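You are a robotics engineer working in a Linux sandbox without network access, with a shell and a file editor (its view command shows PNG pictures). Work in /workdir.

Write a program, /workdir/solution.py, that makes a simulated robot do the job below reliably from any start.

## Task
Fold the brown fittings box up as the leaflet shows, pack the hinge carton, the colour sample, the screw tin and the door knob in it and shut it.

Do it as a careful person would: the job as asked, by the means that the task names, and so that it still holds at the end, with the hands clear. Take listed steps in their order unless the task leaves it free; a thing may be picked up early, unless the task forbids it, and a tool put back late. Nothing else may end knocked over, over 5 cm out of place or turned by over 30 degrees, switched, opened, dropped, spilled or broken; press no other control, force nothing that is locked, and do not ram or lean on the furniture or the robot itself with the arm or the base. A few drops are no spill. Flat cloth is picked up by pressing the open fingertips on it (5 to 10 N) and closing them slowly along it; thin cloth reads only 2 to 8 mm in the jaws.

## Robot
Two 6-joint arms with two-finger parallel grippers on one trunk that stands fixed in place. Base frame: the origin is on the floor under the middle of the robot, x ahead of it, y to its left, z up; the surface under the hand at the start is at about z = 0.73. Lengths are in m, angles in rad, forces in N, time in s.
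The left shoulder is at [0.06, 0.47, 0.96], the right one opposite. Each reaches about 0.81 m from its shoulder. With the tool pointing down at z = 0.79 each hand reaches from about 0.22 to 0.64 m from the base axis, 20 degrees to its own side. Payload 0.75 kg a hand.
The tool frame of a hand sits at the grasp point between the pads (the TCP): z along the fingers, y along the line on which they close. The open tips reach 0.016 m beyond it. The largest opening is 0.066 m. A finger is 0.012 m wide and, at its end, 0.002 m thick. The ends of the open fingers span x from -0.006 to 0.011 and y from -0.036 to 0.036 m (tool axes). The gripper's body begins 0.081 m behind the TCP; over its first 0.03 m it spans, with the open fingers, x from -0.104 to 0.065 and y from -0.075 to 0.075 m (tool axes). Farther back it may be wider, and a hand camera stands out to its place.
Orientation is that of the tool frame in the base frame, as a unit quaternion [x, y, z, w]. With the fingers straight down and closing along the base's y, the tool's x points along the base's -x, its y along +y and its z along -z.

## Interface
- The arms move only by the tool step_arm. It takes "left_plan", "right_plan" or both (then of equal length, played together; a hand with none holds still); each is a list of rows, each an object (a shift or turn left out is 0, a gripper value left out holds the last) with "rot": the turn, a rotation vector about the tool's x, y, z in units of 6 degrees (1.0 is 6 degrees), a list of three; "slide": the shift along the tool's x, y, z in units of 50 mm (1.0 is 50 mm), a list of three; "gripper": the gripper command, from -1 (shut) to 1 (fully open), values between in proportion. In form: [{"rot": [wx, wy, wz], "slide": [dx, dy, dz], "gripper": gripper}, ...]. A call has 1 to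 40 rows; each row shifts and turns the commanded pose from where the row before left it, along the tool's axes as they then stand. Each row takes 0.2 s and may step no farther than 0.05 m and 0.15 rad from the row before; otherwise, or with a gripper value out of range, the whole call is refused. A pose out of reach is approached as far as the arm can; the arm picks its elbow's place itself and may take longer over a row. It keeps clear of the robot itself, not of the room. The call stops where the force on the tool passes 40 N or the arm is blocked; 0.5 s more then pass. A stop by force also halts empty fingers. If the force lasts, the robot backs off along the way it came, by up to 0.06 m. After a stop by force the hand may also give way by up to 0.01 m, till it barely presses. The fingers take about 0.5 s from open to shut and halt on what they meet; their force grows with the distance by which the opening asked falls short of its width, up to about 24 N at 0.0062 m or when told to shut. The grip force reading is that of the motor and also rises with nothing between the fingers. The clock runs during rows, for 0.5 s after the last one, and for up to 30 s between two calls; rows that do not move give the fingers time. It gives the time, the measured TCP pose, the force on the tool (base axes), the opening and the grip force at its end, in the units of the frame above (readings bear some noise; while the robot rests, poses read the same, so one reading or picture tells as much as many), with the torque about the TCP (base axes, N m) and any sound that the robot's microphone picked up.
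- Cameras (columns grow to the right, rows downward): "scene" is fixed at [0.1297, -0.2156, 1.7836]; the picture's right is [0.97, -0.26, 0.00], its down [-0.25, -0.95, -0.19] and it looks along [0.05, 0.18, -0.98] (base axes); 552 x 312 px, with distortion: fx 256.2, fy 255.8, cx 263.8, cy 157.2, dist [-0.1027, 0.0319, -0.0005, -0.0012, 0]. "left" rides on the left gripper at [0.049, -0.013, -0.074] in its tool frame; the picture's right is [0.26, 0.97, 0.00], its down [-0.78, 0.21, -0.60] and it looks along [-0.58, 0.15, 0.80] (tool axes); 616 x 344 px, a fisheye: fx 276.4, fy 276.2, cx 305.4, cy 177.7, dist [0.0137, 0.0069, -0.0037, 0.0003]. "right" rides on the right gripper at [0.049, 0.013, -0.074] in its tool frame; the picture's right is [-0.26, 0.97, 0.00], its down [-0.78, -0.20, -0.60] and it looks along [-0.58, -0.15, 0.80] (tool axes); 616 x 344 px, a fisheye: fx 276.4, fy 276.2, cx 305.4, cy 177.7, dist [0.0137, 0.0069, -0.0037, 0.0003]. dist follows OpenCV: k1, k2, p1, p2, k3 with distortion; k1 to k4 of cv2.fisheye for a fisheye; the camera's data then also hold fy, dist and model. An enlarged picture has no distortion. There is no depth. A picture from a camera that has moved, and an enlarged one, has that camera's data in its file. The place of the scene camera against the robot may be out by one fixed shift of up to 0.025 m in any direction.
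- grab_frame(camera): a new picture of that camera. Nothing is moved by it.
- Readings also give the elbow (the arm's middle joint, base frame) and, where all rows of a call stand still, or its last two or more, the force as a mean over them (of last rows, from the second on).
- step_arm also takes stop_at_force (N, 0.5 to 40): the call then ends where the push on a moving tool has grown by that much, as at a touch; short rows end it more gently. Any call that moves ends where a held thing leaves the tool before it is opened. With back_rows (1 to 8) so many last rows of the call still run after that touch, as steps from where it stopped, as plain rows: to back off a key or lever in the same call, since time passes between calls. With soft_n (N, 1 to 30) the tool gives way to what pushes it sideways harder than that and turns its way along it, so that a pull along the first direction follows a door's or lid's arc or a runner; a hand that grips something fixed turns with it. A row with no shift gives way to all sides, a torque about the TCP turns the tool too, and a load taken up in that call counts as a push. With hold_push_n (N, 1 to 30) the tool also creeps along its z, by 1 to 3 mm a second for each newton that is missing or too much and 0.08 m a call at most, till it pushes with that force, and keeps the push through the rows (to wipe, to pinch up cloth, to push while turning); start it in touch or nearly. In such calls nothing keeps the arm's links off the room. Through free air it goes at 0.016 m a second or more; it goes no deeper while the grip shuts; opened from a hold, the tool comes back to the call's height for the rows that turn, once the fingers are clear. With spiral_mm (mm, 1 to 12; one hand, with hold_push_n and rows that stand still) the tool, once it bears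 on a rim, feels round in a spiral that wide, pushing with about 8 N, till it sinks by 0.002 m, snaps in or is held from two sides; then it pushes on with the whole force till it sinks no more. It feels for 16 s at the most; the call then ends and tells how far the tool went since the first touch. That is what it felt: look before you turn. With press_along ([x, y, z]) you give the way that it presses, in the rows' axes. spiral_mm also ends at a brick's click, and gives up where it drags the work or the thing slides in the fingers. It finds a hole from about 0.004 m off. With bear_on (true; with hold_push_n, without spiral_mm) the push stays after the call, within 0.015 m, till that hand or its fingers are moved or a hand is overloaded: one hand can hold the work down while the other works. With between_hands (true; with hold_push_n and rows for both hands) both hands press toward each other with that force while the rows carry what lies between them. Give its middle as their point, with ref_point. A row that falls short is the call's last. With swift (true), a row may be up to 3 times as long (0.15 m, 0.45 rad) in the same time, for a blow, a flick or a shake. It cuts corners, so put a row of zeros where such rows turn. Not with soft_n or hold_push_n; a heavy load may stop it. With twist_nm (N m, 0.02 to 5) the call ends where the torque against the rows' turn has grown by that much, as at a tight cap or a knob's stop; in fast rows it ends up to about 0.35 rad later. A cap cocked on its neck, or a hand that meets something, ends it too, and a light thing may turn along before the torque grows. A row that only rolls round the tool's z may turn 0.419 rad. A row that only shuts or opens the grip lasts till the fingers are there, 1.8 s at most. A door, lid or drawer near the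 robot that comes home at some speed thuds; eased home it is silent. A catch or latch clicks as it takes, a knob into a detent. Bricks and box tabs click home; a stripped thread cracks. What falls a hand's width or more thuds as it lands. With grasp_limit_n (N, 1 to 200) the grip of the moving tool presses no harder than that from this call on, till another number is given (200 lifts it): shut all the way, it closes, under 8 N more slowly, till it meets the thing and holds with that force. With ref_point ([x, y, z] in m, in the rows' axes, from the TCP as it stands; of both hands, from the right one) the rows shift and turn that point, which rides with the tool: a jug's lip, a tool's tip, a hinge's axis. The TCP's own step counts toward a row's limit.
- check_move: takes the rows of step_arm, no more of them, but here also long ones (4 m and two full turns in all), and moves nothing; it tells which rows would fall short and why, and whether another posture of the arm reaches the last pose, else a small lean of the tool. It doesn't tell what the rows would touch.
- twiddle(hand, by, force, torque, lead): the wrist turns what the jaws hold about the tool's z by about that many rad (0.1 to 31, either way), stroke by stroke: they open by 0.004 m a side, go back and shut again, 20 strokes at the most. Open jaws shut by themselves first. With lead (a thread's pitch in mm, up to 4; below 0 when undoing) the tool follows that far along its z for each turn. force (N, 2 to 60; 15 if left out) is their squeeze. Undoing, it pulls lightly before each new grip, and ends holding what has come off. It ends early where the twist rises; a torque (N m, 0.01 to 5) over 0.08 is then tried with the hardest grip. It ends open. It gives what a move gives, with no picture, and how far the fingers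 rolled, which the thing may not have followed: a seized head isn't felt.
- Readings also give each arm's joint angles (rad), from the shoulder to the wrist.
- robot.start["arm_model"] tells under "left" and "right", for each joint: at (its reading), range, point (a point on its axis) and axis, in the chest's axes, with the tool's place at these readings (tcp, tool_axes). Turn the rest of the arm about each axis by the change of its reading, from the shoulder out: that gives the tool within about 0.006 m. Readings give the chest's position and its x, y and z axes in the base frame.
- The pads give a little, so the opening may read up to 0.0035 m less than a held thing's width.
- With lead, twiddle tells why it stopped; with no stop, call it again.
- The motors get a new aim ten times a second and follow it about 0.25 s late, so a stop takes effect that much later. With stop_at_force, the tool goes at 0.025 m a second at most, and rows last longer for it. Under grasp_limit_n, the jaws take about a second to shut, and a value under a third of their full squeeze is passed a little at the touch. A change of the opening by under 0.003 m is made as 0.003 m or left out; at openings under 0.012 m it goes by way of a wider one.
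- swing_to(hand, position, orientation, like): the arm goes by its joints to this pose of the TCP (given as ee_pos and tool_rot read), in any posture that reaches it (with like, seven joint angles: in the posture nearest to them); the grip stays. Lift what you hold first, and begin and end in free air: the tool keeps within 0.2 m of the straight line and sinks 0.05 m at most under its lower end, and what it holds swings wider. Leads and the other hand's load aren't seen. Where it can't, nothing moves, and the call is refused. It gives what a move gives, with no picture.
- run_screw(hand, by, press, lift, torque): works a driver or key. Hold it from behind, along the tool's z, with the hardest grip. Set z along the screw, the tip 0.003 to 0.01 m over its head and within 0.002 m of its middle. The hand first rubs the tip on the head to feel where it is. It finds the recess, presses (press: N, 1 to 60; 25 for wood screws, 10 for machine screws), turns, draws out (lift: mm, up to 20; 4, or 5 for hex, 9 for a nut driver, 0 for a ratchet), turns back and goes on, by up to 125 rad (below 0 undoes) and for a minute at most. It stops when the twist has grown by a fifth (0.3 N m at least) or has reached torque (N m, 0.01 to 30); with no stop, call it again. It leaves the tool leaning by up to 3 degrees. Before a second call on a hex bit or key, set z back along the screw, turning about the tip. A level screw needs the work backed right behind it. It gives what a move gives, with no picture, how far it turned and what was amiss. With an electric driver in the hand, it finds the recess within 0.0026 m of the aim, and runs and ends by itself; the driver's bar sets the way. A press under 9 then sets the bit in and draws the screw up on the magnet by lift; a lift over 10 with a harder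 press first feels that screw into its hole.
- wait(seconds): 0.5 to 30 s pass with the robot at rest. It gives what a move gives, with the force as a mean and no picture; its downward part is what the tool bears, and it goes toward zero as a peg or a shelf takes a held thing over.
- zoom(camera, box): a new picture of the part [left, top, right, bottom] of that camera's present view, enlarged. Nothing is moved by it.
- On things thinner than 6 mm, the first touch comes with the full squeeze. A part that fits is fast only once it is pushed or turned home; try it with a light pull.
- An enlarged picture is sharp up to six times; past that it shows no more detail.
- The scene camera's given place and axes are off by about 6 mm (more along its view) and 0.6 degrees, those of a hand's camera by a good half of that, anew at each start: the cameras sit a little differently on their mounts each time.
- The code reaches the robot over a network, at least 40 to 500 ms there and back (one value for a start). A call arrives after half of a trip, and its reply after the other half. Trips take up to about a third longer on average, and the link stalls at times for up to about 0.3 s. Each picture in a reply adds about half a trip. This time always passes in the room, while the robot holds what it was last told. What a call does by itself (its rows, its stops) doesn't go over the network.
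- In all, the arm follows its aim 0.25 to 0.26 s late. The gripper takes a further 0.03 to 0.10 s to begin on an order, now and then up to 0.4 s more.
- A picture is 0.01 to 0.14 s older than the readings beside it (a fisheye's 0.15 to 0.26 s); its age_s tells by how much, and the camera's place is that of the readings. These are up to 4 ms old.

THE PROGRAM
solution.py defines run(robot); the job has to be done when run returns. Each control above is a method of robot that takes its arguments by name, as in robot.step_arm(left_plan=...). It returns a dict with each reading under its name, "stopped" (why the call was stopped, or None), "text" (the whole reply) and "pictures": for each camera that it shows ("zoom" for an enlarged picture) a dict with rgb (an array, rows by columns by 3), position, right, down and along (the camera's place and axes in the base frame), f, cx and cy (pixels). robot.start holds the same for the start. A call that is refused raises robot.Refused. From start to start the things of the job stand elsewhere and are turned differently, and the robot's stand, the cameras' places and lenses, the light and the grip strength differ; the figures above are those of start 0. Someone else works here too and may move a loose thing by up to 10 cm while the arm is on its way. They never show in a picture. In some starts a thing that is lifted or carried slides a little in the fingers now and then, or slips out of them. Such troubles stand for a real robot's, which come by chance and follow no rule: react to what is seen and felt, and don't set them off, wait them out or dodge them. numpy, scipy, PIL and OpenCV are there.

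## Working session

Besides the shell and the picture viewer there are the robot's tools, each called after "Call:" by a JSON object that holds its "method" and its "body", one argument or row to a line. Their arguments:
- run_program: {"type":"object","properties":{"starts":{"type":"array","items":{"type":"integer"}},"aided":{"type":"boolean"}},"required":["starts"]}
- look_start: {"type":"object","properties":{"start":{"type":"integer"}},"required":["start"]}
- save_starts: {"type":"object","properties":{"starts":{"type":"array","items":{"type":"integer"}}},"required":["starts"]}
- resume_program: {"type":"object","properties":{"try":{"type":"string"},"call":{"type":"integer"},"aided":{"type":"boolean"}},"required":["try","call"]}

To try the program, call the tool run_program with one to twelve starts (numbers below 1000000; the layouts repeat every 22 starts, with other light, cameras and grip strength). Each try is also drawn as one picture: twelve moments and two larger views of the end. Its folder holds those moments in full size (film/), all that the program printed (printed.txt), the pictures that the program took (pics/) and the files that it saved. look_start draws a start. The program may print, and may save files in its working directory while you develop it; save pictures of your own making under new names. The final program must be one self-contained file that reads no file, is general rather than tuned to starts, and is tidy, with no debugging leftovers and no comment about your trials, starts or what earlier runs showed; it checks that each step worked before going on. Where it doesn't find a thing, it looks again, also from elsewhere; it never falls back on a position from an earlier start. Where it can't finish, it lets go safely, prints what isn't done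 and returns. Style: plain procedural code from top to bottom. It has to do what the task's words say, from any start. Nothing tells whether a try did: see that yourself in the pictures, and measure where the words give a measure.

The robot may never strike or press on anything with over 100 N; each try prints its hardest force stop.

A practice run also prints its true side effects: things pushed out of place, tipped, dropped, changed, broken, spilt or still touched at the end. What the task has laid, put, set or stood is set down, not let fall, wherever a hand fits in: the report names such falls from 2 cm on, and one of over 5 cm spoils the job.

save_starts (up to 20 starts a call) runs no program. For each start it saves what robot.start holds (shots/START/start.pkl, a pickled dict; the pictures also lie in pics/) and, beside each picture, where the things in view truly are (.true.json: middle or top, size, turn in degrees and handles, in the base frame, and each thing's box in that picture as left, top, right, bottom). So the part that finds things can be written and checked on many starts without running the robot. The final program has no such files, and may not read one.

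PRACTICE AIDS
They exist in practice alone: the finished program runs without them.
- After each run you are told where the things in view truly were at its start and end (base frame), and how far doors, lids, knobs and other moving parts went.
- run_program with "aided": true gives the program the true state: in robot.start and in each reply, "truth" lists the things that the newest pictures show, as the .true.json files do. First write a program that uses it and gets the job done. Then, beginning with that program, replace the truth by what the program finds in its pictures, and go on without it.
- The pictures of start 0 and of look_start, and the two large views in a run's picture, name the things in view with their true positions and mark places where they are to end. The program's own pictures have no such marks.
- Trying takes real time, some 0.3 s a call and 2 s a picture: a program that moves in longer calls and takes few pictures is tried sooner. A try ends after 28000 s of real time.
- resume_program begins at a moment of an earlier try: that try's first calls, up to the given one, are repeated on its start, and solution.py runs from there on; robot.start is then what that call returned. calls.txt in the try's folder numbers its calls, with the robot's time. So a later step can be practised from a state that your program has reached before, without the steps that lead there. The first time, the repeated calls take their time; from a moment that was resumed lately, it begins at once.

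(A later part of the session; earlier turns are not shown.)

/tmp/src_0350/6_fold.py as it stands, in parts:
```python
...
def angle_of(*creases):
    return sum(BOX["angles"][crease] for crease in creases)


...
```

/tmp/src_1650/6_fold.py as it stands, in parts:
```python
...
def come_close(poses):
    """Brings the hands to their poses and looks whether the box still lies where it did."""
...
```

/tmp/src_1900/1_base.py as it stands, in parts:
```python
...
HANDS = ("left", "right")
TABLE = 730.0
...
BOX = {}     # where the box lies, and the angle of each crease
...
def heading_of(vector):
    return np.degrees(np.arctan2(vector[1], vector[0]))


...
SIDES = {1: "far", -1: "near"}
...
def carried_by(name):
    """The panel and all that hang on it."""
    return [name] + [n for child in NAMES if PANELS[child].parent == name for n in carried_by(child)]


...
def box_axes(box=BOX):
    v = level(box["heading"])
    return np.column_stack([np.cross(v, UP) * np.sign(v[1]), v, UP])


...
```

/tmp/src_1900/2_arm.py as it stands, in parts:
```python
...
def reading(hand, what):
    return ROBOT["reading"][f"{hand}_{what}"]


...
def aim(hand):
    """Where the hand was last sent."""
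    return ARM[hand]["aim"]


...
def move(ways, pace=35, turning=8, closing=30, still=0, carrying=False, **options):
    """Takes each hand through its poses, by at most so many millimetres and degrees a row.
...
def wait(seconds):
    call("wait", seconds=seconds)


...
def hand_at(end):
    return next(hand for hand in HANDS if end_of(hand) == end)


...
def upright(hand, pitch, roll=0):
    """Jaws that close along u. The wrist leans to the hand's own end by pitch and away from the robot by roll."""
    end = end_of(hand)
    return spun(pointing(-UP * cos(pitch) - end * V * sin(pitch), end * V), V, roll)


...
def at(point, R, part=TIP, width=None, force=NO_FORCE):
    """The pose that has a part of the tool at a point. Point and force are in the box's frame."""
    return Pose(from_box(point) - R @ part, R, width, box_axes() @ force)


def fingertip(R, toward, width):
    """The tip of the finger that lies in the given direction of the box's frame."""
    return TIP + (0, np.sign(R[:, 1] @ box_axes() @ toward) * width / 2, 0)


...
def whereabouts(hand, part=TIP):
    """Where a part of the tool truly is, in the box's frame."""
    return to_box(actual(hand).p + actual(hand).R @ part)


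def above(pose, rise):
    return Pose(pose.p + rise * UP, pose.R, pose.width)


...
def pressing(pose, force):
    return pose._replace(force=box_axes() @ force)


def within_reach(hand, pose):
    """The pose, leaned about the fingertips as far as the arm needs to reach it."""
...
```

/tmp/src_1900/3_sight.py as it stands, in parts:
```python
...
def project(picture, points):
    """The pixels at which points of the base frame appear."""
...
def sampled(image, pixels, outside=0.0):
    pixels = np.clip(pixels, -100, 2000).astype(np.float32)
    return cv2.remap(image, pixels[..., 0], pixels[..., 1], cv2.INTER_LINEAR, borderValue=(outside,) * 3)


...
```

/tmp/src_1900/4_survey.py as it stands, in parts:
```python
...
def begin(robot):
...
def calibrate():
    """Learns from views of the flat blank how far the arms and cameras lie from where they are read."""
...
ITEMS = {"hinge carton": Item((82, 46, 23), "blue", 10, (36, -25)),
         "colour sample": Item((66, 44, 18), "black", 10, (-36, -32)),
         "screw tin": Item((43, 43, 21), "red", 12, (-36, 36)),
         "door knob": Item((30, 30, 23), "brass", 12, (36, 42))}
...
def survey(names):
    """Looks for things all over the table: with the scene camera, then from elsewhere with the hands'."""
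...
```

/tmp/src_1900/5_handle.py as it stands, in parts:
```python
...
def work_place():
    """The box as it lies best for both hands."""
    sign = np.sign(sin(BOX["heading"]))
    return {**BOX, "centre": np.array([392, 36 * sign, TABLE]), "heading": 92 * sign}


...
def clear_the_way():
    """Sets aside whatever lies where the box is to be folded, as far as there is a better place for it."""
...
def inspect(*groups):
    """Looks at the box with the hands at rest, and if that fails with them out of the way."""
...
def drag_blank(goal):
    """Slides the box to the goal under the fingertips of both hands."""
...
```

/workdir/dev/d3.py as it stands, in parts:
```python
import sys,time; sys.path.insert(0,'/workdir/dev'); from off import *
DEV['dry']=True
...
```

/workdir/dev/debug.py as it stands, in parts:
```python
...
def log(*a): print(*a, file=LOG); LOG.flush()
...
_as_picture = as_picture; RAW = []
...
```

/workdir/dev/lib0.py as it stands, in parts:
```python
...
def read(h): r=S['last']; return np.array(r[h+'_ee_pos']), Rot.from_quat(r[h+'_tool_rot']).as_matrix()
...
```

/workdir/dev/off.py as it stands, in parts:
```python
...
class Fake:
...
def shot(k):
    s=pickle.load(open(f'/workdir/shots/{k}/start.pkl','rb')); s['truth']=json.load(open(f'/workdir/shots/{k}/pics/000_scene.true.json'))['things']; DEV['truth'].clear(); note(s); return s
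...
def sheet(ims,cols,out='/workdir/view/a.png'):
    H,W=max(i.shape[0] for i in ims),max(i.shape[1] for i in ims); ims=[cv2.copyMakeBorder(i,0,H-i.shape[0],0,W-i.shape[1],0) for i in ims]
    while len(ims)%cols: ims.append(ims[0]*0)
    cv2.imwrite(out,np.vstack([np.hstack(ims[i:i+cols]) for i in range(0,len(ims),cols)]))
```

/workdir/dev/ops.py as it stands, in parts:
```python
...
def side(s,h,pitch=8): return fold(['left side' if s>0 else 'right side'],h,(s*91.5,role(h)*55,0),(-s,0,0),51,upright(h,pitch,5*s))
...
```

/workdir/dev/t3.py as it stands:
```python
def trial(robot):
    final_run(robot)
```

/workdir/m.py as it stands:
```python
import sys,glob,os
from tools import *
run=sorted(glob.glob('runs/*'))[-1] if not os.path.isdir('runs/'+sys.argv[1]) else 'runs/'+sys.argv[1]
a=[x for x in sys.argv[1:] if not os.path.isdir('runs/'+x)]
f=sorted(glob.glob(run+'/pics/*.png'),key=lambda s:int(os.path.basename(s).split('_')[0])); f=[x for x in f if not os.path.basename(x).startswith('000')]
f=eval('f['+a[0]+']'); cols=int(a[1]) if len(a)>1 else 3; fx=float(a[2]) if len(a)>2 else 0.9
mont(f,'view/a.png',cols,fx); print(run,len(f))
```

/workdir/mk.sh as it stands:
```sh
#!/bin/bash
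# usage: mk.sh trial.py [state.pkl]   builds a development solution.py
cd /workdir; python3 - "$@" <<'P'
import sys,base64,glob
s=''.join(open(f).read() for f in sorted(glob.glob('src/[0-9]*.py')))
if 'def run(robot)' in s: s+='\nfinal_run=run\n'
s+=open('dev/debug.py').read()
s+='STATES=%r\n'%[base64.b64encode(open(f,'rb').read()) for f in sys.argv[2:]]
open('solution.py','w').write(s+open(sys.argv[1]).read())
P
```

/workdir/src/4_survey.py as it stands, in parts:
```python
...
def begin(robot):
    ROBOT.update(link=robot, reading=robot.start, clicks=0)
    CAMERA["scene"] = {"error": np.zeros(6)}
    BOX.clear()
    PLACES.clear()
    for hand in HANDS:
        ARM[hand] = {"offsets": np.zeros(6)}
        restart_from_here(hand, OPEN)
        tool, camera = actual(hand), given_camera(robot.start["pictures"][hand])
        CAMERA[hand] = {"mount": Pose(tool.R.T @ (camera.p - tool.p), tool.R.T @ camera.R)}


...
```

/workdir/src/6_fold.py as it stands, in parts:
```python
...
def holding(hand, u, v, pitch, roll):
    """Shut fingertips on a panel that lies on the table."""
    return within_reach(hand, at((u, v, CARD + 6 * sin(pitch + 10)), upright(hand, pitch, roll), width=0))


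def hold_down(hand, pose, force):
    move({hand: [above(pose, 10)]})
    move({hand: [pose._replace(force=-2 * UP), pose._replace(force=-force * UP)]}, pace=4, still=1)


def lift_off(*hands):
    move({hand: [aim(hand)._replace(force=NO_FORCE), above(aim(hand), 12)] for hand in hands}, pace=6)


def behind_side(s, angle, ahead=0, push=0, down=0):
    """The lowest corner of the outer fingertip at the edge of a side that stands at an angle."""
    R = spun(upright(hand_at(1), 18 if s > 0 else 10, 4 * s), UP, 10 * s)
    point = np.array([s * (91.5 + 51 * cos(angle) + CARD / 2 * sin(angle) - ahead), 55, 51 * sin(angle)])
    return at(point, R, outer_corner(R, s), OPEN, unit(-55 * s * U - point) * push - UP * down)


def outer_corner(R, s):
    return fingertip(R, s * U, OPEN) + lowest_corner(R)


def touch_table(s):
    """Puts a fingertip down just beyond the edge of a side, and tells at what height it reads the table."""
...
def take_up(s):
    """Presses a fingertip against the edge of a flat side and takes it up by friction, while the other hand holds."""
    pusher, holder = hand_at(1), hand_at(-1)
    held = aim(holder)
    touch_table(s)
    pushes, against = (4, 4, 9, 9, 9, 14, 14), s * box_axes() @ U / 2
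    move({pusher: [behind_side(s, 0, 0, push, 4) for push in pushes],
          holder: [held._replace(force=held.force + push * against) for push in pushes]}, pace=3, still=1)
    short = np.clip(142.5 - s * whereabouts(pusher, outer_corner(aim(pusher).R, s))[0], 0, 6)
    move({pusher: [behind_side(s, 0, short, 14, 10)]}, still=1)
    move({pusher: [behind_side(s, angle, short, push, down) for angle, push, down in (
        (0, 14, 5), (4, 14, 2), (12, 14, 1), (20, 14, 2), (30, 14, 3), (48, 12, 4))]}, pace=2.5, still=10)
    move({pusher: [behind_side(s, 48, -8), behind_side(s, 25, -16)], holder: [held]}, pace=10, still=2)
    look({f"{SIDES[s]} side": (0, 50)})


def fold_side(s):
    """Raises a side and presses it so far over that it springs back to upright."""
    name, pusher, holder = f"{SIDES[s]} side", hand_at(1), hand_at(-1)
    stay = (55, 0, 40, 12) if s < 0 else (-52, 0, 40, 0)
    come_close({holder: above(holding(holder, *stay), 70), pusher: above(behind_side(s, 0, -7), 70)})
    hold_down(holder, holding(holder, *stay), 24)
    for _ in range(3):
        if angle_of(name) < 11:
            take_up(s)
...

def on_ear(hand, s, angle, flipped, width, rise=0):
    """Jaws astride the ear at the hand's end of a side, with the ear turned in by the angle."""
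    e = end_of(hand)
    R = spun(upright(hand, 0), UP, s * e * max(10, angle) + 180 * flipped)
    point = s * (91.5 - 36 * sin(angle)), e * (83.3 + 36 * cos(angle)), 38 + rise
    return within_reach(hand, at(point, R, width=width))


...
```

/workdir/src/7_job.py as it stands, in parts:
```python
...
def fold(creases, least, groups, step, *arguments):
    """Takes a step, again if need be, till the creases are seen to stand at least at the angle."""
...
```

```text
truly, at the start (base frame, m): brown fittings box middle [0.444, 0.048, 0.731], turned 179.0 degrees; hinge carton middle [0.316, -0.281, 0.741], turned -166.0 degrees; colour sample middle [0.359, -0.386, 0.739], turned 152.0 degrees; screw tin middle [0.326, 0.383, 0.74], turned -176.0 degrees; door knob middle [0.423, 0.372, 0.741], turned -70.0 degrees; brown fittings box right front ear middle [0.328, 0.161, 0.731], turned to -0.0 degrees (shut 90.0, open 0.0); brown fittings box right side middle [0.327, 0.049, 0.731], turned to 0.0 degrees (shut 90.0, open 0.0); brown fittings box front wall middle [0.445, 0.16, 0.731], turned to -0.0 degrees (shut 90.0, open 0.0); brown fittings box wall top middle [0.445, 0.189, 0.731], turned to -0.0 degrees (shut 90.0, open 0.0); brown fittings box inner wall middle [0.445, 0.217, 0.731], turned to -0.0 degrees (shut 90.0, open 0.0); brown fittings box right back ear middle [0.326, -0.063, 0.731], turned to 0.0 degrees (shut 90.0, open 0.0); brown fittings box right lid wing middle [0.335, -0.174, 0.731], turned to 0.0 degrees (shut 90.0, open 0.0); brown fittings box back wall middle [0.443, -0.065, 0.731], turned to -0.0 degrees (shut 90.0, open 0.0); brown fittings box left front ear middle [0.562, 0.159, 0.731], turned to -0.0 degrees (shut 90.0, open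 0.0); brown fittings box lid middle [0.442, -0.172, 0.731], turned to 0.0 degrees (shut 90.0, open 0.0); brown fittings box left side middle [0.561, 0.047, 0.731], turned to 0.0 degrees (shut 90.0, open 0.0)
truly, at the end (base frame, m): brown fittings box middle [0.388, 0.04, 0.732], turned 180.0 degrees; hinge carton middle [0.47, -0.377, 0.741], turned 180.0 degrees; brown fittings box inside top [0.388, 0.038, 0.733], turned 180.0 degrees; colour sample middle [0.359, -0.386, 0.739], turned 152.0 degrees; screw tin middle [0.541, 0.38, 0.74], turned 144.0 degrees; door knob middle [0.549, 0.297, 0.741], turned -111.0 degrees; brown fittings box lid middle [0.387, -0.18, 0.731], turned to -0.0 degrees (shut 90.0, open 0.0); brown fittings box lid flap middle [0.387, -0.282, 0.732], turned to 0.0 degrees (shut 90.0, open 0.0); brown fittings box inner wall middle [0.389, 0.209, 0.732], turned to -0.0 degrees (shut 90.0, open 0.0); brown fittings box right lid wing middle [0.281, -0.183, 0.732], turned to 0.0 degrees (shut 90.0, open 0.0); brown fittings box wall top middle [0.389, 0.181, 0.732], turned to -0.0 degrees (shut 90.0, open 0.0); brown fittings box left lid wing middle [0.494, -0.183, 0.732], turned to 0.0 degrees (shut 90.0, open 0.0); brown fittings box front wall middle [0.389, 0.152, 0.732], turned to 0.0 degrees (shut 90.0, open 0.0); brown fittings box back wall middle [0.388, -0.073, 0.731], turned to -0.0 degrees (shut 90.0, open 0.0); brown fittings box right front ear middle [0.272, 0.152, 0.732], turned to -0.0 degrees (shut 90.0, open 0.0); brown fittings box right back ear middle [0.271, -0.072, 0.732], turned to 0.0 degrees (shut 90.0, open 0.0)
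truly, parts that move: brown fittings box right front ear turns from 90 (shut) to 0 (open) degrees: -0 at the start, -0 to -0 on the way, -0 at the end; brown fittings box right side turns from 90 (shut) to 0 (open) degrees: 0 at the start, 0 to 1.2 on the way, 0.8 at the end; brown fittings box front wall turns from 90 (shut) to 0 (open) degrees: -0 at the start, -0 to 0.1 on the way, 0 at the end; brown fittings box wall top turns from 90 (shut) to 0 (open) degrees: -0 at the start, -0 to -0 on the way, -0 at the end; brown fittings box inner wall turns from 90 (shut) to 0 (open) degrees: -0 at the start, -0 to -0 on the way, -0 at the end; brown fittings box right back ear turns from 90 (shut) to 0 (open) degrees: 0 at the start, 0 to 0 on the way, 0 at the end; brown fittings box right lid wing turns from 90 (shut) to 0 (open) degrees: 0 at the start, 0 to 0.1 on the way, 0 at the end; brown fittings box back wall turns from 90 (shut) to 0 (open) degrees: -0 at the start, -0 to -0 on the way, -0 at the end
Not done: folding the box, packing it, shutting it; the near side does not stay folded.

start 149: the program ran to its end; ended at 1089 s after 515 calls; force stops 0; side effects: none; picture: runs/088_start149/film.png
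truly, at the start (base frame, m): brown fittings box middle [0.45, 0.001, 0.731], turned 2.0 degrees; hinge carton middle [0.543, -0.343, 0.741], turned -22.0 degrees; brown fittings box inside top [0.45, 0.002, 0.733], turned 2.0 degrees; colour sample middle [0.399, -0.352, 0.739], turned -62.0 degrees; screw tin middle [0.363, 0.417, 0.74], turned 93.0 degrees; door knob middle [0.479, 0.399, 0.741], turned -15.0 degrees; brown fittings box left back ear middle [0.329, 0.108, 0.731], turned to 0.0 degrees (shut 90.0, open 0.0); brown fittings box left front ear middle [0.338, -0.116, 0.731], turned to -0.0 degrees (shut 90.0, open 0.0); brown fittings box left lid wing middle [0.335, 0.219, 0.731], turned to 0.0 degrees (shut 90.0, open 0.0); brown fittings box back wall middle [0.446, 0.113, 0.731], turned to -0.0 degrees (shut 90.0, open 0.0); brown fittings box left side middle [0.333, -0.004, 0.731], turned to 0.0 degrees (shut 90.0, open 0.0); brown fittings box front wall middle [0.455, -0.111, 0.731], turned to -0.0 degrees (shut 90.0, open 0.0); brown fittings box wall top middle [0.456, -0.14, 0.731], turned to -0.0 degrees (shut 90.0, open 0.0); brown fittings box lid middle [0.442, 0.22, 0.731], turned to 0.0 degrees (shut 90.0, open 0.0); brown fittings box inner wall middle [0.457, -0.169, 0.731], turned to -0.0 degrees (shut 90.0, open 0.0); brown fittings box lid flap middle [0.438, 0.322, 0.731], turned to 0.0 degrees (shut 90.0, open 0.0)
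truly, at the end (base frame, m): brown fittings box wall top middle [0.398, -0.133, 0.783], turned to 86.5 degrees (shut 90.0, open 0.0); brown fittings box front wall middle [0.398, -0.136, 0.757], turned to 89.4 degrees (shut 90.0, open 0.0); brown fittings box back wall middle [0.397, 0.038, 0.757], turned to 87.6 degrees (shut 90.0, open 0.0); brown fittings box inner wall middle [0.398, -0.129, 0.758], turned to 92.7 degrees (shut 90.0, open 0.0); brown fittings box left back ear middle [0.335, 0.034, 0.757], turned to 89.5 degrees (shut 90.0, open 0.0); brown fittings box lid flap middle [0.398, -0.124, 0.756], turned to 85.4 degrees (shut 90.0, open 0.0); brown fittings box lid middle [0.398, -0.042, 0.78], turned to 94.3 degrees (shut 90.0, open 0.0); brown fittings box left lid wing middle [0.311, -0.045, 0.76], turned to 90.8 degrees (shut 90.0, open 0.0); brown fittings box left side middle [0.306, -0.05, 0.757], turned to 90.2 degrees (shut 90.0, open 0.0); brown fittings box right lid wing middle [0.484, -0.045, 0.76], turned to 92.6 degrees (shut 90.0, open 0.0); brown fittings box right side middle [0.489, -0.049, 0.757], turned to 89.9 degrees (shut 90.0, open 0.0); concealed hinge middle [0.425, -0.565, 0.752], turned -90.0 degrees; hinge holder middle [0.483, -0.565, 0.742], turned -90.0 degrees; concealed hinge middle [0.545, -0.565, 0.752], turned -90.0 degrees; leaflet middle [0.749, 0.108, 0.863], turned -95.0 degrees
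truly, parts that move: brown fittings box left back ear turns from 90 (shut) to 0 (open) degrees: 0 at the start, -53.4 to 149.2 on the way, 89.5 at the end; brown fittings box left front ear turns from 90 (shut) to 0 (open) degrees: -0 at the start, -53.5 to 149.6 on the way, 89.6 at the end; brown fittings box left lid wing turns from 90 (shut) to 0 (open) degrees: 0 at the start, 0 to 154.8 on the way, 90.8 at the end; brown fittings box back wall turns from 90 (shut) to 0 (open) degrees: -0 at the start, -0.3 to 90.5 on the way, 87.6 at the end; brown fittings box left side turns from 90 (shut) to 0 (open) degrees: 0 at the start, -0.6 to 153.3 on the way, 90.2 at the end; brown fittings box front wall turns from 90 (shut) to 0 (open) degrees: -0 at the start, -0 to 90.5 on the way, 89.4 at the end; brown fittings box wall top turns from 90 (shut) to 0 (open) degrees: -0 at the start, -0 to 97.8 on the way, 86.5 at the end; brown fittings box lid turns from 90 (shut) to 0 (open) degrees: 0 at the start, -10.1 to 94.3 on the way, 94.3 at the end

start 150: the program ran to its end; ended at 1324 s after 515 calls; force stops 0; side effects: none; picture: runs/088_start150/film.png
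truly, at the start (base frame, m): brown fittings box middle [0.389, -0.012, 0.731], turned -178.0 degrees; hinge carton middle [0.282, -0.553, 0.741], turned 124.0 degrees; brown fittings box inside top [0.389, -0.014, 0.733], turned -178.0 degrees; colour sample middle [0.344, -0.447, 0.739], turned 98.0 degrees; screw tin middle [0.621, 0.158, 0.74], turned -161.0 degrees; door knob middle [0.352, 0.238, 0.741], turned -169.0 degrees; brown fittings box front wall middle [0.386, 0.1, 0.731], turned to -0.0 degrees (shut 90.0, open 0.0); brown fittings box wall top middle [0.385, 0.129, 0.731], turned to -0.0 degrees (shut 90.0, open 0.0); brown fittings box inner wall middle [0.384, 0.157, 0.731], turned to -0.0 degrees (shut 90.0, open 0.0); brown fittings box left front ear middle [0.503, 0.104, 0.731], turned to -0.0 degrees (shut 90.0, open 0.0); brown fittings box lid flap middle [0.399, -0.334, 0.731], turned to 0.0 degrees (shut 90.0, open 0.0); brown fittings box right front ear middle [0.269, 0.097, 0.731], turned to -0.0 degrees (shut 90.0, open 0.0); brown fittings box left side middle [0.506, -0.008, 0.731], turned to 0.0 degrees (shut 90.0, open 0.0); brown fittings box lid middle [0.396, -0.231, 0.731], turned to 0.0 degrees (shut 90.0, open 0.0); brown fittings box right side middle [0.272, -0.016, 0.731], turned to 0.0 degrees (shut 90.0, open 0.0); brown fittings box right lid wing middle [0.289, -0.238, 0.731], turned to 0.0 degrees (shut 90.0, open 0.0)
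truly, at the end (base frame, m): brown fittings box inside top [0.394, 0.054, 0.733], turned -179.0 degrees; brown fittings box wall top middle [0.392, 0.139, 0.783], turned to 84.9 degrees (shut 90.0, open 0.0); brown fittings box front wall middle [0.392, 0.143, 0.757], turned to 89.5 degrees (shut 90.0, open 0.0); brown fittings box back wall middle [0.395, -0.032, 0.757], turned to 87.7 degrees (shut 90.0, open 0.0); brown fittings box inner wall middle [0.392, 0.135, 0.758], turned to 94.3 degrees (shut 90.0, open 0.0); brown fittings box lid flap middle [0.392, 0.131, 0.755], turned to 85.1 degrees (shut 90.0, open 0.0); brown fittings box lid middle [0.394, 0.049, 0.779], turned to 94.6 degrees (shut 90.0, open 0.0); brown fittings box right lid wing middle [0.307, 0.049, 0.759], turned to 90.1 degrees (shut 90.0, open 0.0); brown fittings box right side middle [0.302, 0.054, 0.757], turned to 90.0 degrees (shut 90.0, open 0.0); brown fittings box left lid wing middle [0.479, 0.053, 0.759], turned to 93.5 degrees (shut 90.0, open 0.0); brown fittings box left side middle [0.485, 0.058, 0.757], turned to 91.0 degrees (shut 90.0, open 0.0); leaflet middle [0.729, -0.166, 0.863], turned -97.0 degrees
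truly, parts that move: brown fittings box front wall turns from 90 (shut) to 0 (open) degrees: -0 at the start, -0 to 90.5 on the way, 89.5 at the end; brown fittings box wall top turns from 90 (shut) to 0 (open) degrees: -0 at the start, -0 to 97.8 on the way, 84.9 at the end; brown fittings box inner wall turns from 90 (shut) to 0 (open) degrees: -0 at the start, -0 to 110.5 on the way, 94.3 at the end; brown fittings box left front ear turns from 90 (shut) to 0 (open) degrees: -0 at the start, -68.4 to 150.1 on the way, 89.6 at the end; brown fittings box lid flap turns from 90 (shut) to 0 (open) degrees: 0 at the start, -19.4 to 111.3 on the way, 85.1 at the end; brown fittings box right front ear turns from 90 (shut) to 0 (open) degrees: -0 at the start, -57.5 to 150.2 on the way, 89.6 at the end; brown fittings box left side turns from 90 (shut) to 0 (open) degrees: 0 at the start, 0 to 157.8 on the way, 91 at the end; brown fittings box lid turns from 90 (shut) to 0 (open) degrees: 0 at the start, -8.6 to 94.6 on the way, 94.6 at the end

start 151: the program ran to its end; ended at 1097 s after 503 calls; force stops 0; side effects: none; picture: runs/088_start151/film.png
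truly, at the start (base frame, m): brown fittings box middle [0.435, 0.098, 0.731], turned -175.0 degrees; hinge carton middle [0.612, -0.325, 0.741], turned 136.0 degrees; brown fittings box inside top [0.436, 0.097, 0.733], turned -175.0 degrees; colour sample middle [0.377, -0.427, 0.739], turned -26.0 degrees; screw tin middle [0.292, 0.348, 0.74], turned -79.0 degrees; door knob middle [0.602, 0.325, 0.741], turned 171.0 degrees; brown fittings box front wall middle [0.425, 0.21, 0.731], turned to -0.0 degrees (shut 90.0, open 0.0); brown fittings box right front ear middle [0.308, 0.199, 0.731], turned to -0.0 degrees (shut 90.0, open 0.0); brown fittings box wall top middle [0.422, 0.239, 0.731], turned to -0.0 degrees (shut 90.0, open 0.0); brown fittings box right side middle [0.319, 0.087, 0.731], turned to 0.0 degrees (shut 90.0, open 0.0); brown fittings box inner wall middle [0.419, 0.267, 0.731], turned to -0.0 degrees (shut 90.0, open 0.0); brown fittings box left front ear middle [0.541, 0.221, 0.731], turned to -0.0 degrees (shut 90.0, open 0.0); brown fittings box right lid wing middle [0.35, -0.133, 0.731], turned to 0.0 degrees (shut 90.0, open 0.0); brown fittings box left side middle [0.552, 0.109, 0.731], turned to 0.0 degrees (shut 90.0, open 0.0); brown fittings box back wall middle [0.446, -0.014, 0.731], turned to -0.0 degrees (shut 90.0, open 0.0); brown fittings box right back ear middle [0.329, -0.024, 0.731], turned to 0.0 degrees (shut 90.0, open 0.0)
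truly, at the end (base frame, m): brown fittings box middle [0.393, 0.061, 0.731], turned 179.0 degrees; brown fittings box inside top [0.393, 0.059, 0.733], turned 179.0 degrees; brown fittings box wall top middle [0.395, 0.145, 0.783], turned to 85.7 degrees (shut 90.0, open 0.0); brown fittings box front wall middle [0.395, 0.148, 0.757], turned to 89.5 degrees (shut 90.0, open 0.0); brown fittings box inner wall middle [0.395, 0.141, 0.758], turned to 93.5 degrees (shut 90.0, open 0.0); brown fittings box back wall middle [0.391, -0.027, 0.757], turned to 87.7 degrees (shut 90.0, open 0.0); brown fittings box lid flap middle [0.395, 0.136, 0.755], turned to 85.1 degrees (shut 90.0, open 0.0); brown fittings box right back ear middle [0.328, -0.021, 0.757], turned to 89.5 degrees (shut 90.0, open 0.0); brown fittings box lid middle [0.393, 0.054, 0.779], turned to 94.6 degrees (shut 90.0, open 0.0); brown fittings box right lid wing middle [0.307, 0.058, 0.759], turned to 93.4 degrees (shut 90.0, open 0.0); brown fittings box right side middle [0.301, 0.063, 0.757], turned to 89.9 degrees (shut 90.0, open 0.0); brown fittings box left side middle [0.484, 0.059, 0.757], turned to 91.4 degrees (shut 90.0, open 0.0); brown fittings box left lid wing middle [0.478, 0.055, 0.759], turned to 93.9 degrees (shut 90.0, open 0.0); concealed hinge middle [0.375, -0.565, 0.752], turned -90.0 degrees; hinge holder middle [0.433, -0.565, 0.742], turned -90.0 degrees; concealed hinge middle [0.495, -0.565, 0.752], turned -90.0 degrees
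truly, parts that move: brown fittings box front wall turns from 90 (shut) to 0 (open) degrees: -0 at the start, -0 to 90.5 on the way, 89.5 at the end; brown fittings box right front ear turns from 90 (shut) to 0 (open) degrees: -0 at the start, -40.4 to 150.2 on the way, 89.6 at the end; brown fittings box wall top turns from 90 (shut) to 0 (open) degrees: -0 at the start, -0.1 to 97.6 on the way, 85.7 at the end; brown fittings box right side turns from 90 (shut) to 0 (open) degrees: 0 at the start, 0 to 149.6 on the way, 89.9 at the end; brown fittings box inner wall turns from 90 (shut) to 0 (open) degrees: -0 at the start, -0 to 109.3 on the way, 93.5 at the end; brown fittings box left front ear turns from 90 (shut) to 0 (open) degrees: -0 at the start, -62.1 to 150.3 on the way, 89.6 at the end; brown fittings box right lid wing turns from 90 (shut) to 0 (open) degrees: 0 at the start, 0 to 158.4 on the way, 93.4 at the end; brown fittings box left side turns from 90 (shut) to 0 (open) degrees: 0 at the start, 0 to 155.7 on the way, 91.4 at the end
```

```bash
cd /workdir; cp solution.py /tmp/clean_088.py; cat runs/088_start148/printed.txt | head -5; awk '{print $1":"$2":"substr($4,1,1)}' runs/088_start148/calls.txt | sed -n 130,268p | tr '\n' ' '; python3 m.py 088_start148 -12: 4 0.65
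```

```text
Not done: folding the box, packing it, shutting it; the near side does not stay folded.
130:201.0:g 131:202.0:s 132:202.7:s 133:203.5:s 134:204.7:s 135:207.2:s 136:208.2:s 137:214.8:s 138:216.9:s 139:217.0:z 140:217.1:g 141:218.0:s 142:218.8:s 143:219.5:s 144:220.7:s 145:223.2:s 146:224.2:s 147:230.8:s 148:232.9:s 149:233.0:z 150:233.1:g 151:235.0:s 152:239.0:s 153:239.1:z 154:239.1:g 155:239.2:g 156:240.3:s 157:242.1:s 158:244.3:s 159:245.6:s 160:246.7:s 161:251.1:s 162:251.1:z 163:251.2:g 164:251.3:g 165:253.1:s 166:253.2:z 167:253.3:g 168:253.4:g 169:257.4:s 170:257.5:z 171:257.6:g 172:257.6:g 173:258.7:s 174:260.9:s 175:262.5:s 176:263.2:s 177:264.4:s 178:265.3:s 179:269.3:s 180:270.5:s 181:271.2:s 182:283.8:w 183:286.3:s 184:288.1:s 185:292.1:s 186:292.1:z 187:292.2:g 188:292.3:g 189:296.4:s 190:296.5:z 191:296.6:g 192:296.7:g 193:297.8:s 194:300.0:s 195:301.5:s 196:302.3:s 197:303.4:s 198:304.4:s 199:308.4:s 200:309.5:s 201:310.3:s 202:322.8:w 203:325.4:s 204:327.2:s 205:331.1:s 206:331.2:z 207:331.3:g 208:331.4:g 209:335.5:s 210:335.5:z 211:335.6:g 212:335.7:g 213:336.9:s 214:339.0:s 215:340.6:s 216:341.7:s 217:342.7:s 218:346.6:s 219:347.8:s 220:348.6:s 221:361.1:w 222:363.7:s 223:365.5:s 224:369.4:s 225:369.5:z 226:369.6:g 227:369.7:g 228:373.8:s 229:373.8:z 230:373.9:g 231:374.0:g 232:375.2:s 233:377.3:s 234:378.9:s 235:380.0:s 236:381.0:s 237:385.0:s 238:386.1:s 239:386.9:s 240:399.4:w 241:402.0:s 242:404.0:s 243:407.9:s 244:408.0:z 245:408.1:g 246:408.2:g 247:412.3:s 248:412.4:z 249:412.4:g 250:412.6:g 251:413.7:s 252:415.8:s 253:417.4:s 254:418.6:s 255:419.5:s 256:423.5:s 257:424.7:s 258:425.6:s 259:438.1:w 260:440.7:s 261:442.4:s 262:446.4:s 263:446.5:z 264:446.6:g 265:446.7:g 266:448.2:s 267:449.3:s 268:450.9:s runs/088_start148 12
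```

View /workdir/view/a.png

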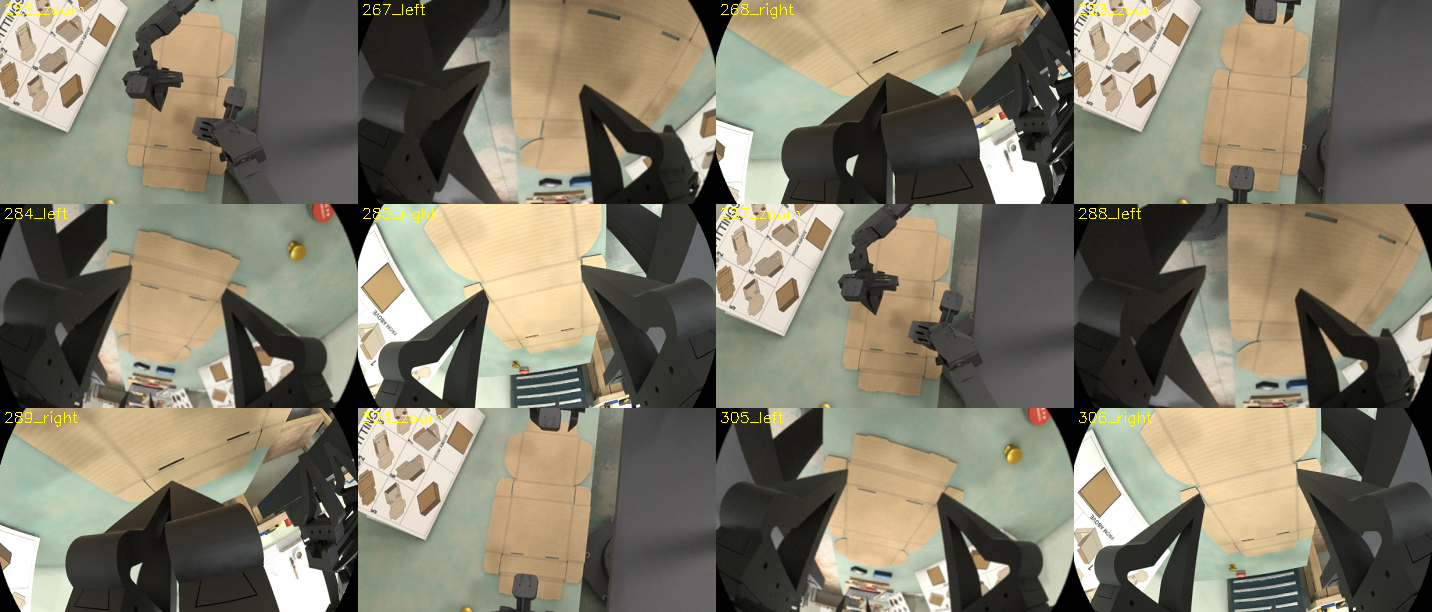

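```bash
cd /workdir; ./mk.sh dev/t3.py; ls shots | tr '\n' ' '; cat > /tmp/q8.py <<'E'
import sys; sys.path.insert(0,'/workdir/dev'); from off import *
ims=[]
for k in range(22):
    s=shot(k); begin(Fake(s)); pic=m._as_picture('scene',s['pictures']['scene'])
    x,y=np.meshgrid(np.arange(100,400,2.),np.arange(-600,600,6.))
    g=np.stack([x,y,x*0+TABLE],-1); im=np.clip(sampled(pic['colour'],project(pic,g)),0,255).astype(np.uint8)[:,:,::-1].copy()
    for xx in (150,200,250,300): im[::4,(xx-100)//2]=(0,0,255)
    cv2.putText(im,str(k),(3,14),0,0.5,(0,255,255)); ims.append(im)
sheet(ims,11)
E
python3 /tmp/q8.py
```

```text
0 1 10 11 12 13 14 15 16 17 18 19 2 20 21 22 23 24 25 26 27 29 3 30 31 32 33 34 35 36 37 38 39 4 40 41 42 43 44 45 46 47 48 49 5 50 51 52 53 54 55 56 57 58 59 6 60 61 62 63 64 65 66 67 68 69 7 70 71 72 73 74 75 76 77 78 79 8 80 81 82 83 84 9 
```

View /workdir/view/a.png

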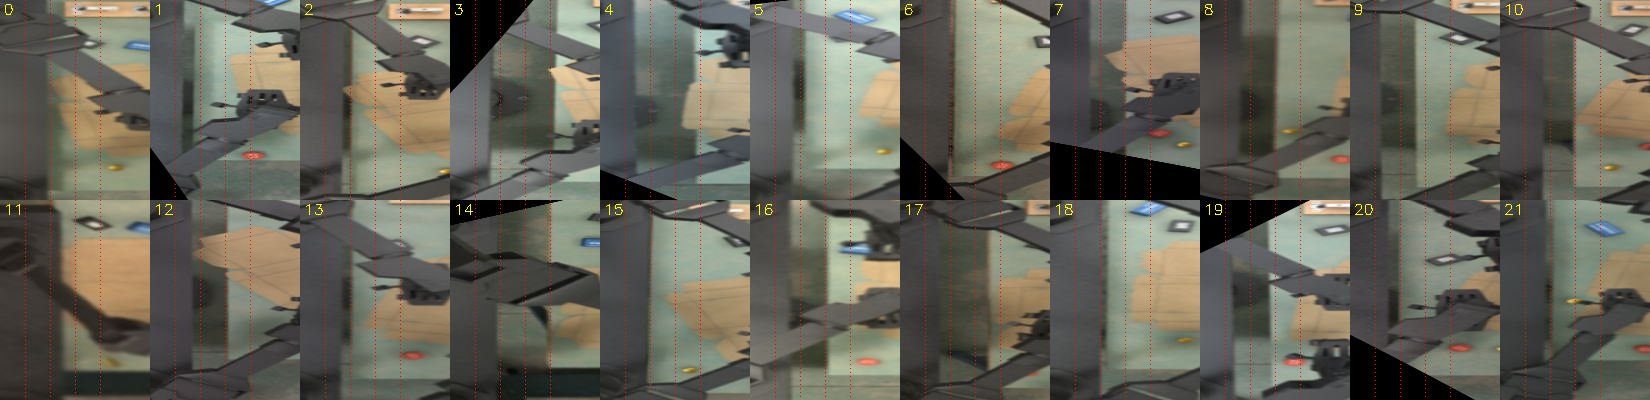

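```bash
cd /workdir; python3 - <<'E'
p='/workdir/src/6_fold.py'; s=open(p).read()
old=s[s.index('def fold_side(s)'):s.index('def on_ear(')]
new='''def press_side_over(s):
    """Presses a side that has come up so far over that it springs back to upright. Tells whether it was felt."""
    hand, bent = hand_at(1), angle_of(f"{SIDES[s]} side")
    table = touch_table(s)
    move({hand: [above(behind_side(s, 0, -7), 3), above(behind_side(s, bent), -3 * bent ** 0.5)]}, pace=10)
    R = upright(hand, 10)
    part = fingertip(R, s * U, 50)
    way = [within_reach(hand, at((s * (91.5 - inward), 55, z), R, part, 50))
           for inward, z in ((-12, 36), (4, 40), (20, 38), (31, 31), (37, 25), (39, 22))]
    move({hand: way[:-1]}, pace=7)
    slant = np.array([-0.4 * s, 0, -0.92])
    for force in range(4, 29, 3):
        move({hand: [pressing(way[-1], force * slant)]}, still=2)
        u, _, z = whereabouts(hand, part)
        log('   press', force, round(180 - heading_of((91.5 - s * u, z - table - 2.8))), 'table %.1f' % table, (box_axes().T @ reading(hand, 'wrist_force')).round())
        if 180 - heading_of((91.5 - s * u, z - table - 2.8)) > 149:
            break
    move({hand: [pressing(way[-1], 0.55 * force * slant)]})
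    wait(12)
    way_back = ((33, 30), (18, 40), (-5, 50), (-10, 90))
    move({hand: [at((s * (91.5 - inward), 55, z), R, part) for inward, z in way_back]}, pace=12)


def fold_side(s):
    """Raises a side. The table's edge may catch the fingertip, so if it stays flat the box is moved a little."""
    name, pusher, holder = f"{SIDES[s]} side", hand_at(1), hand_at(-1)
    stay = (55, 0, 40, 12) if s < 0 else (-52, 0, 40, 0)
    come_close({holder: above(holding(holder, *stay), 70), pusher: above(behind_side(s, 0, -7), 70)})
    hold_down(holder, holding(holder, *stay), 24)
    for least in (30, 11, 11):
        if angle_of(name) < least:
            take_up(s)
    if angle_of(name) >= 11:
        press_side_over(s)
    lift_off(*HANDS)
    inspect({name: (0, 110)})
    if angle_of(name) < 30:
        goal = work_place()
        drag_blank({**goal, "centre": goal["centre"] + (14 if BOX["centre"][0] < 395 else -8) * U})


'''
open(p,'w').write(s.replace(old,new))
s=open(p).read()
s=s.replace('''    move({pusher: [behind_side(s, 0, short, 14, 10)]}, still=1)
''','''    log('   short %.1f z %.1f' % (short, whereabouts(pusher, outer_corner(aim(pusher).R, s))[2]))
    move({pusher: [behind_side(s, 0, short, 14, 10)]}, still=1)
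''')
open(p,'w').write(s)
E
cat > dev/t9.py <<'E'
def trial(robot):
    begin(robot); calibrate(); survey(ITEMS); clear_the_way()
    side, *ears = carried_by("near side")
    fold([side], 82, [{side: (0, 110)}] + [{ear: (-46, 4)} for ear in ears], fold_side, -1)
E
./mk.sh dev/t9.py
```

```text
(no output)
```

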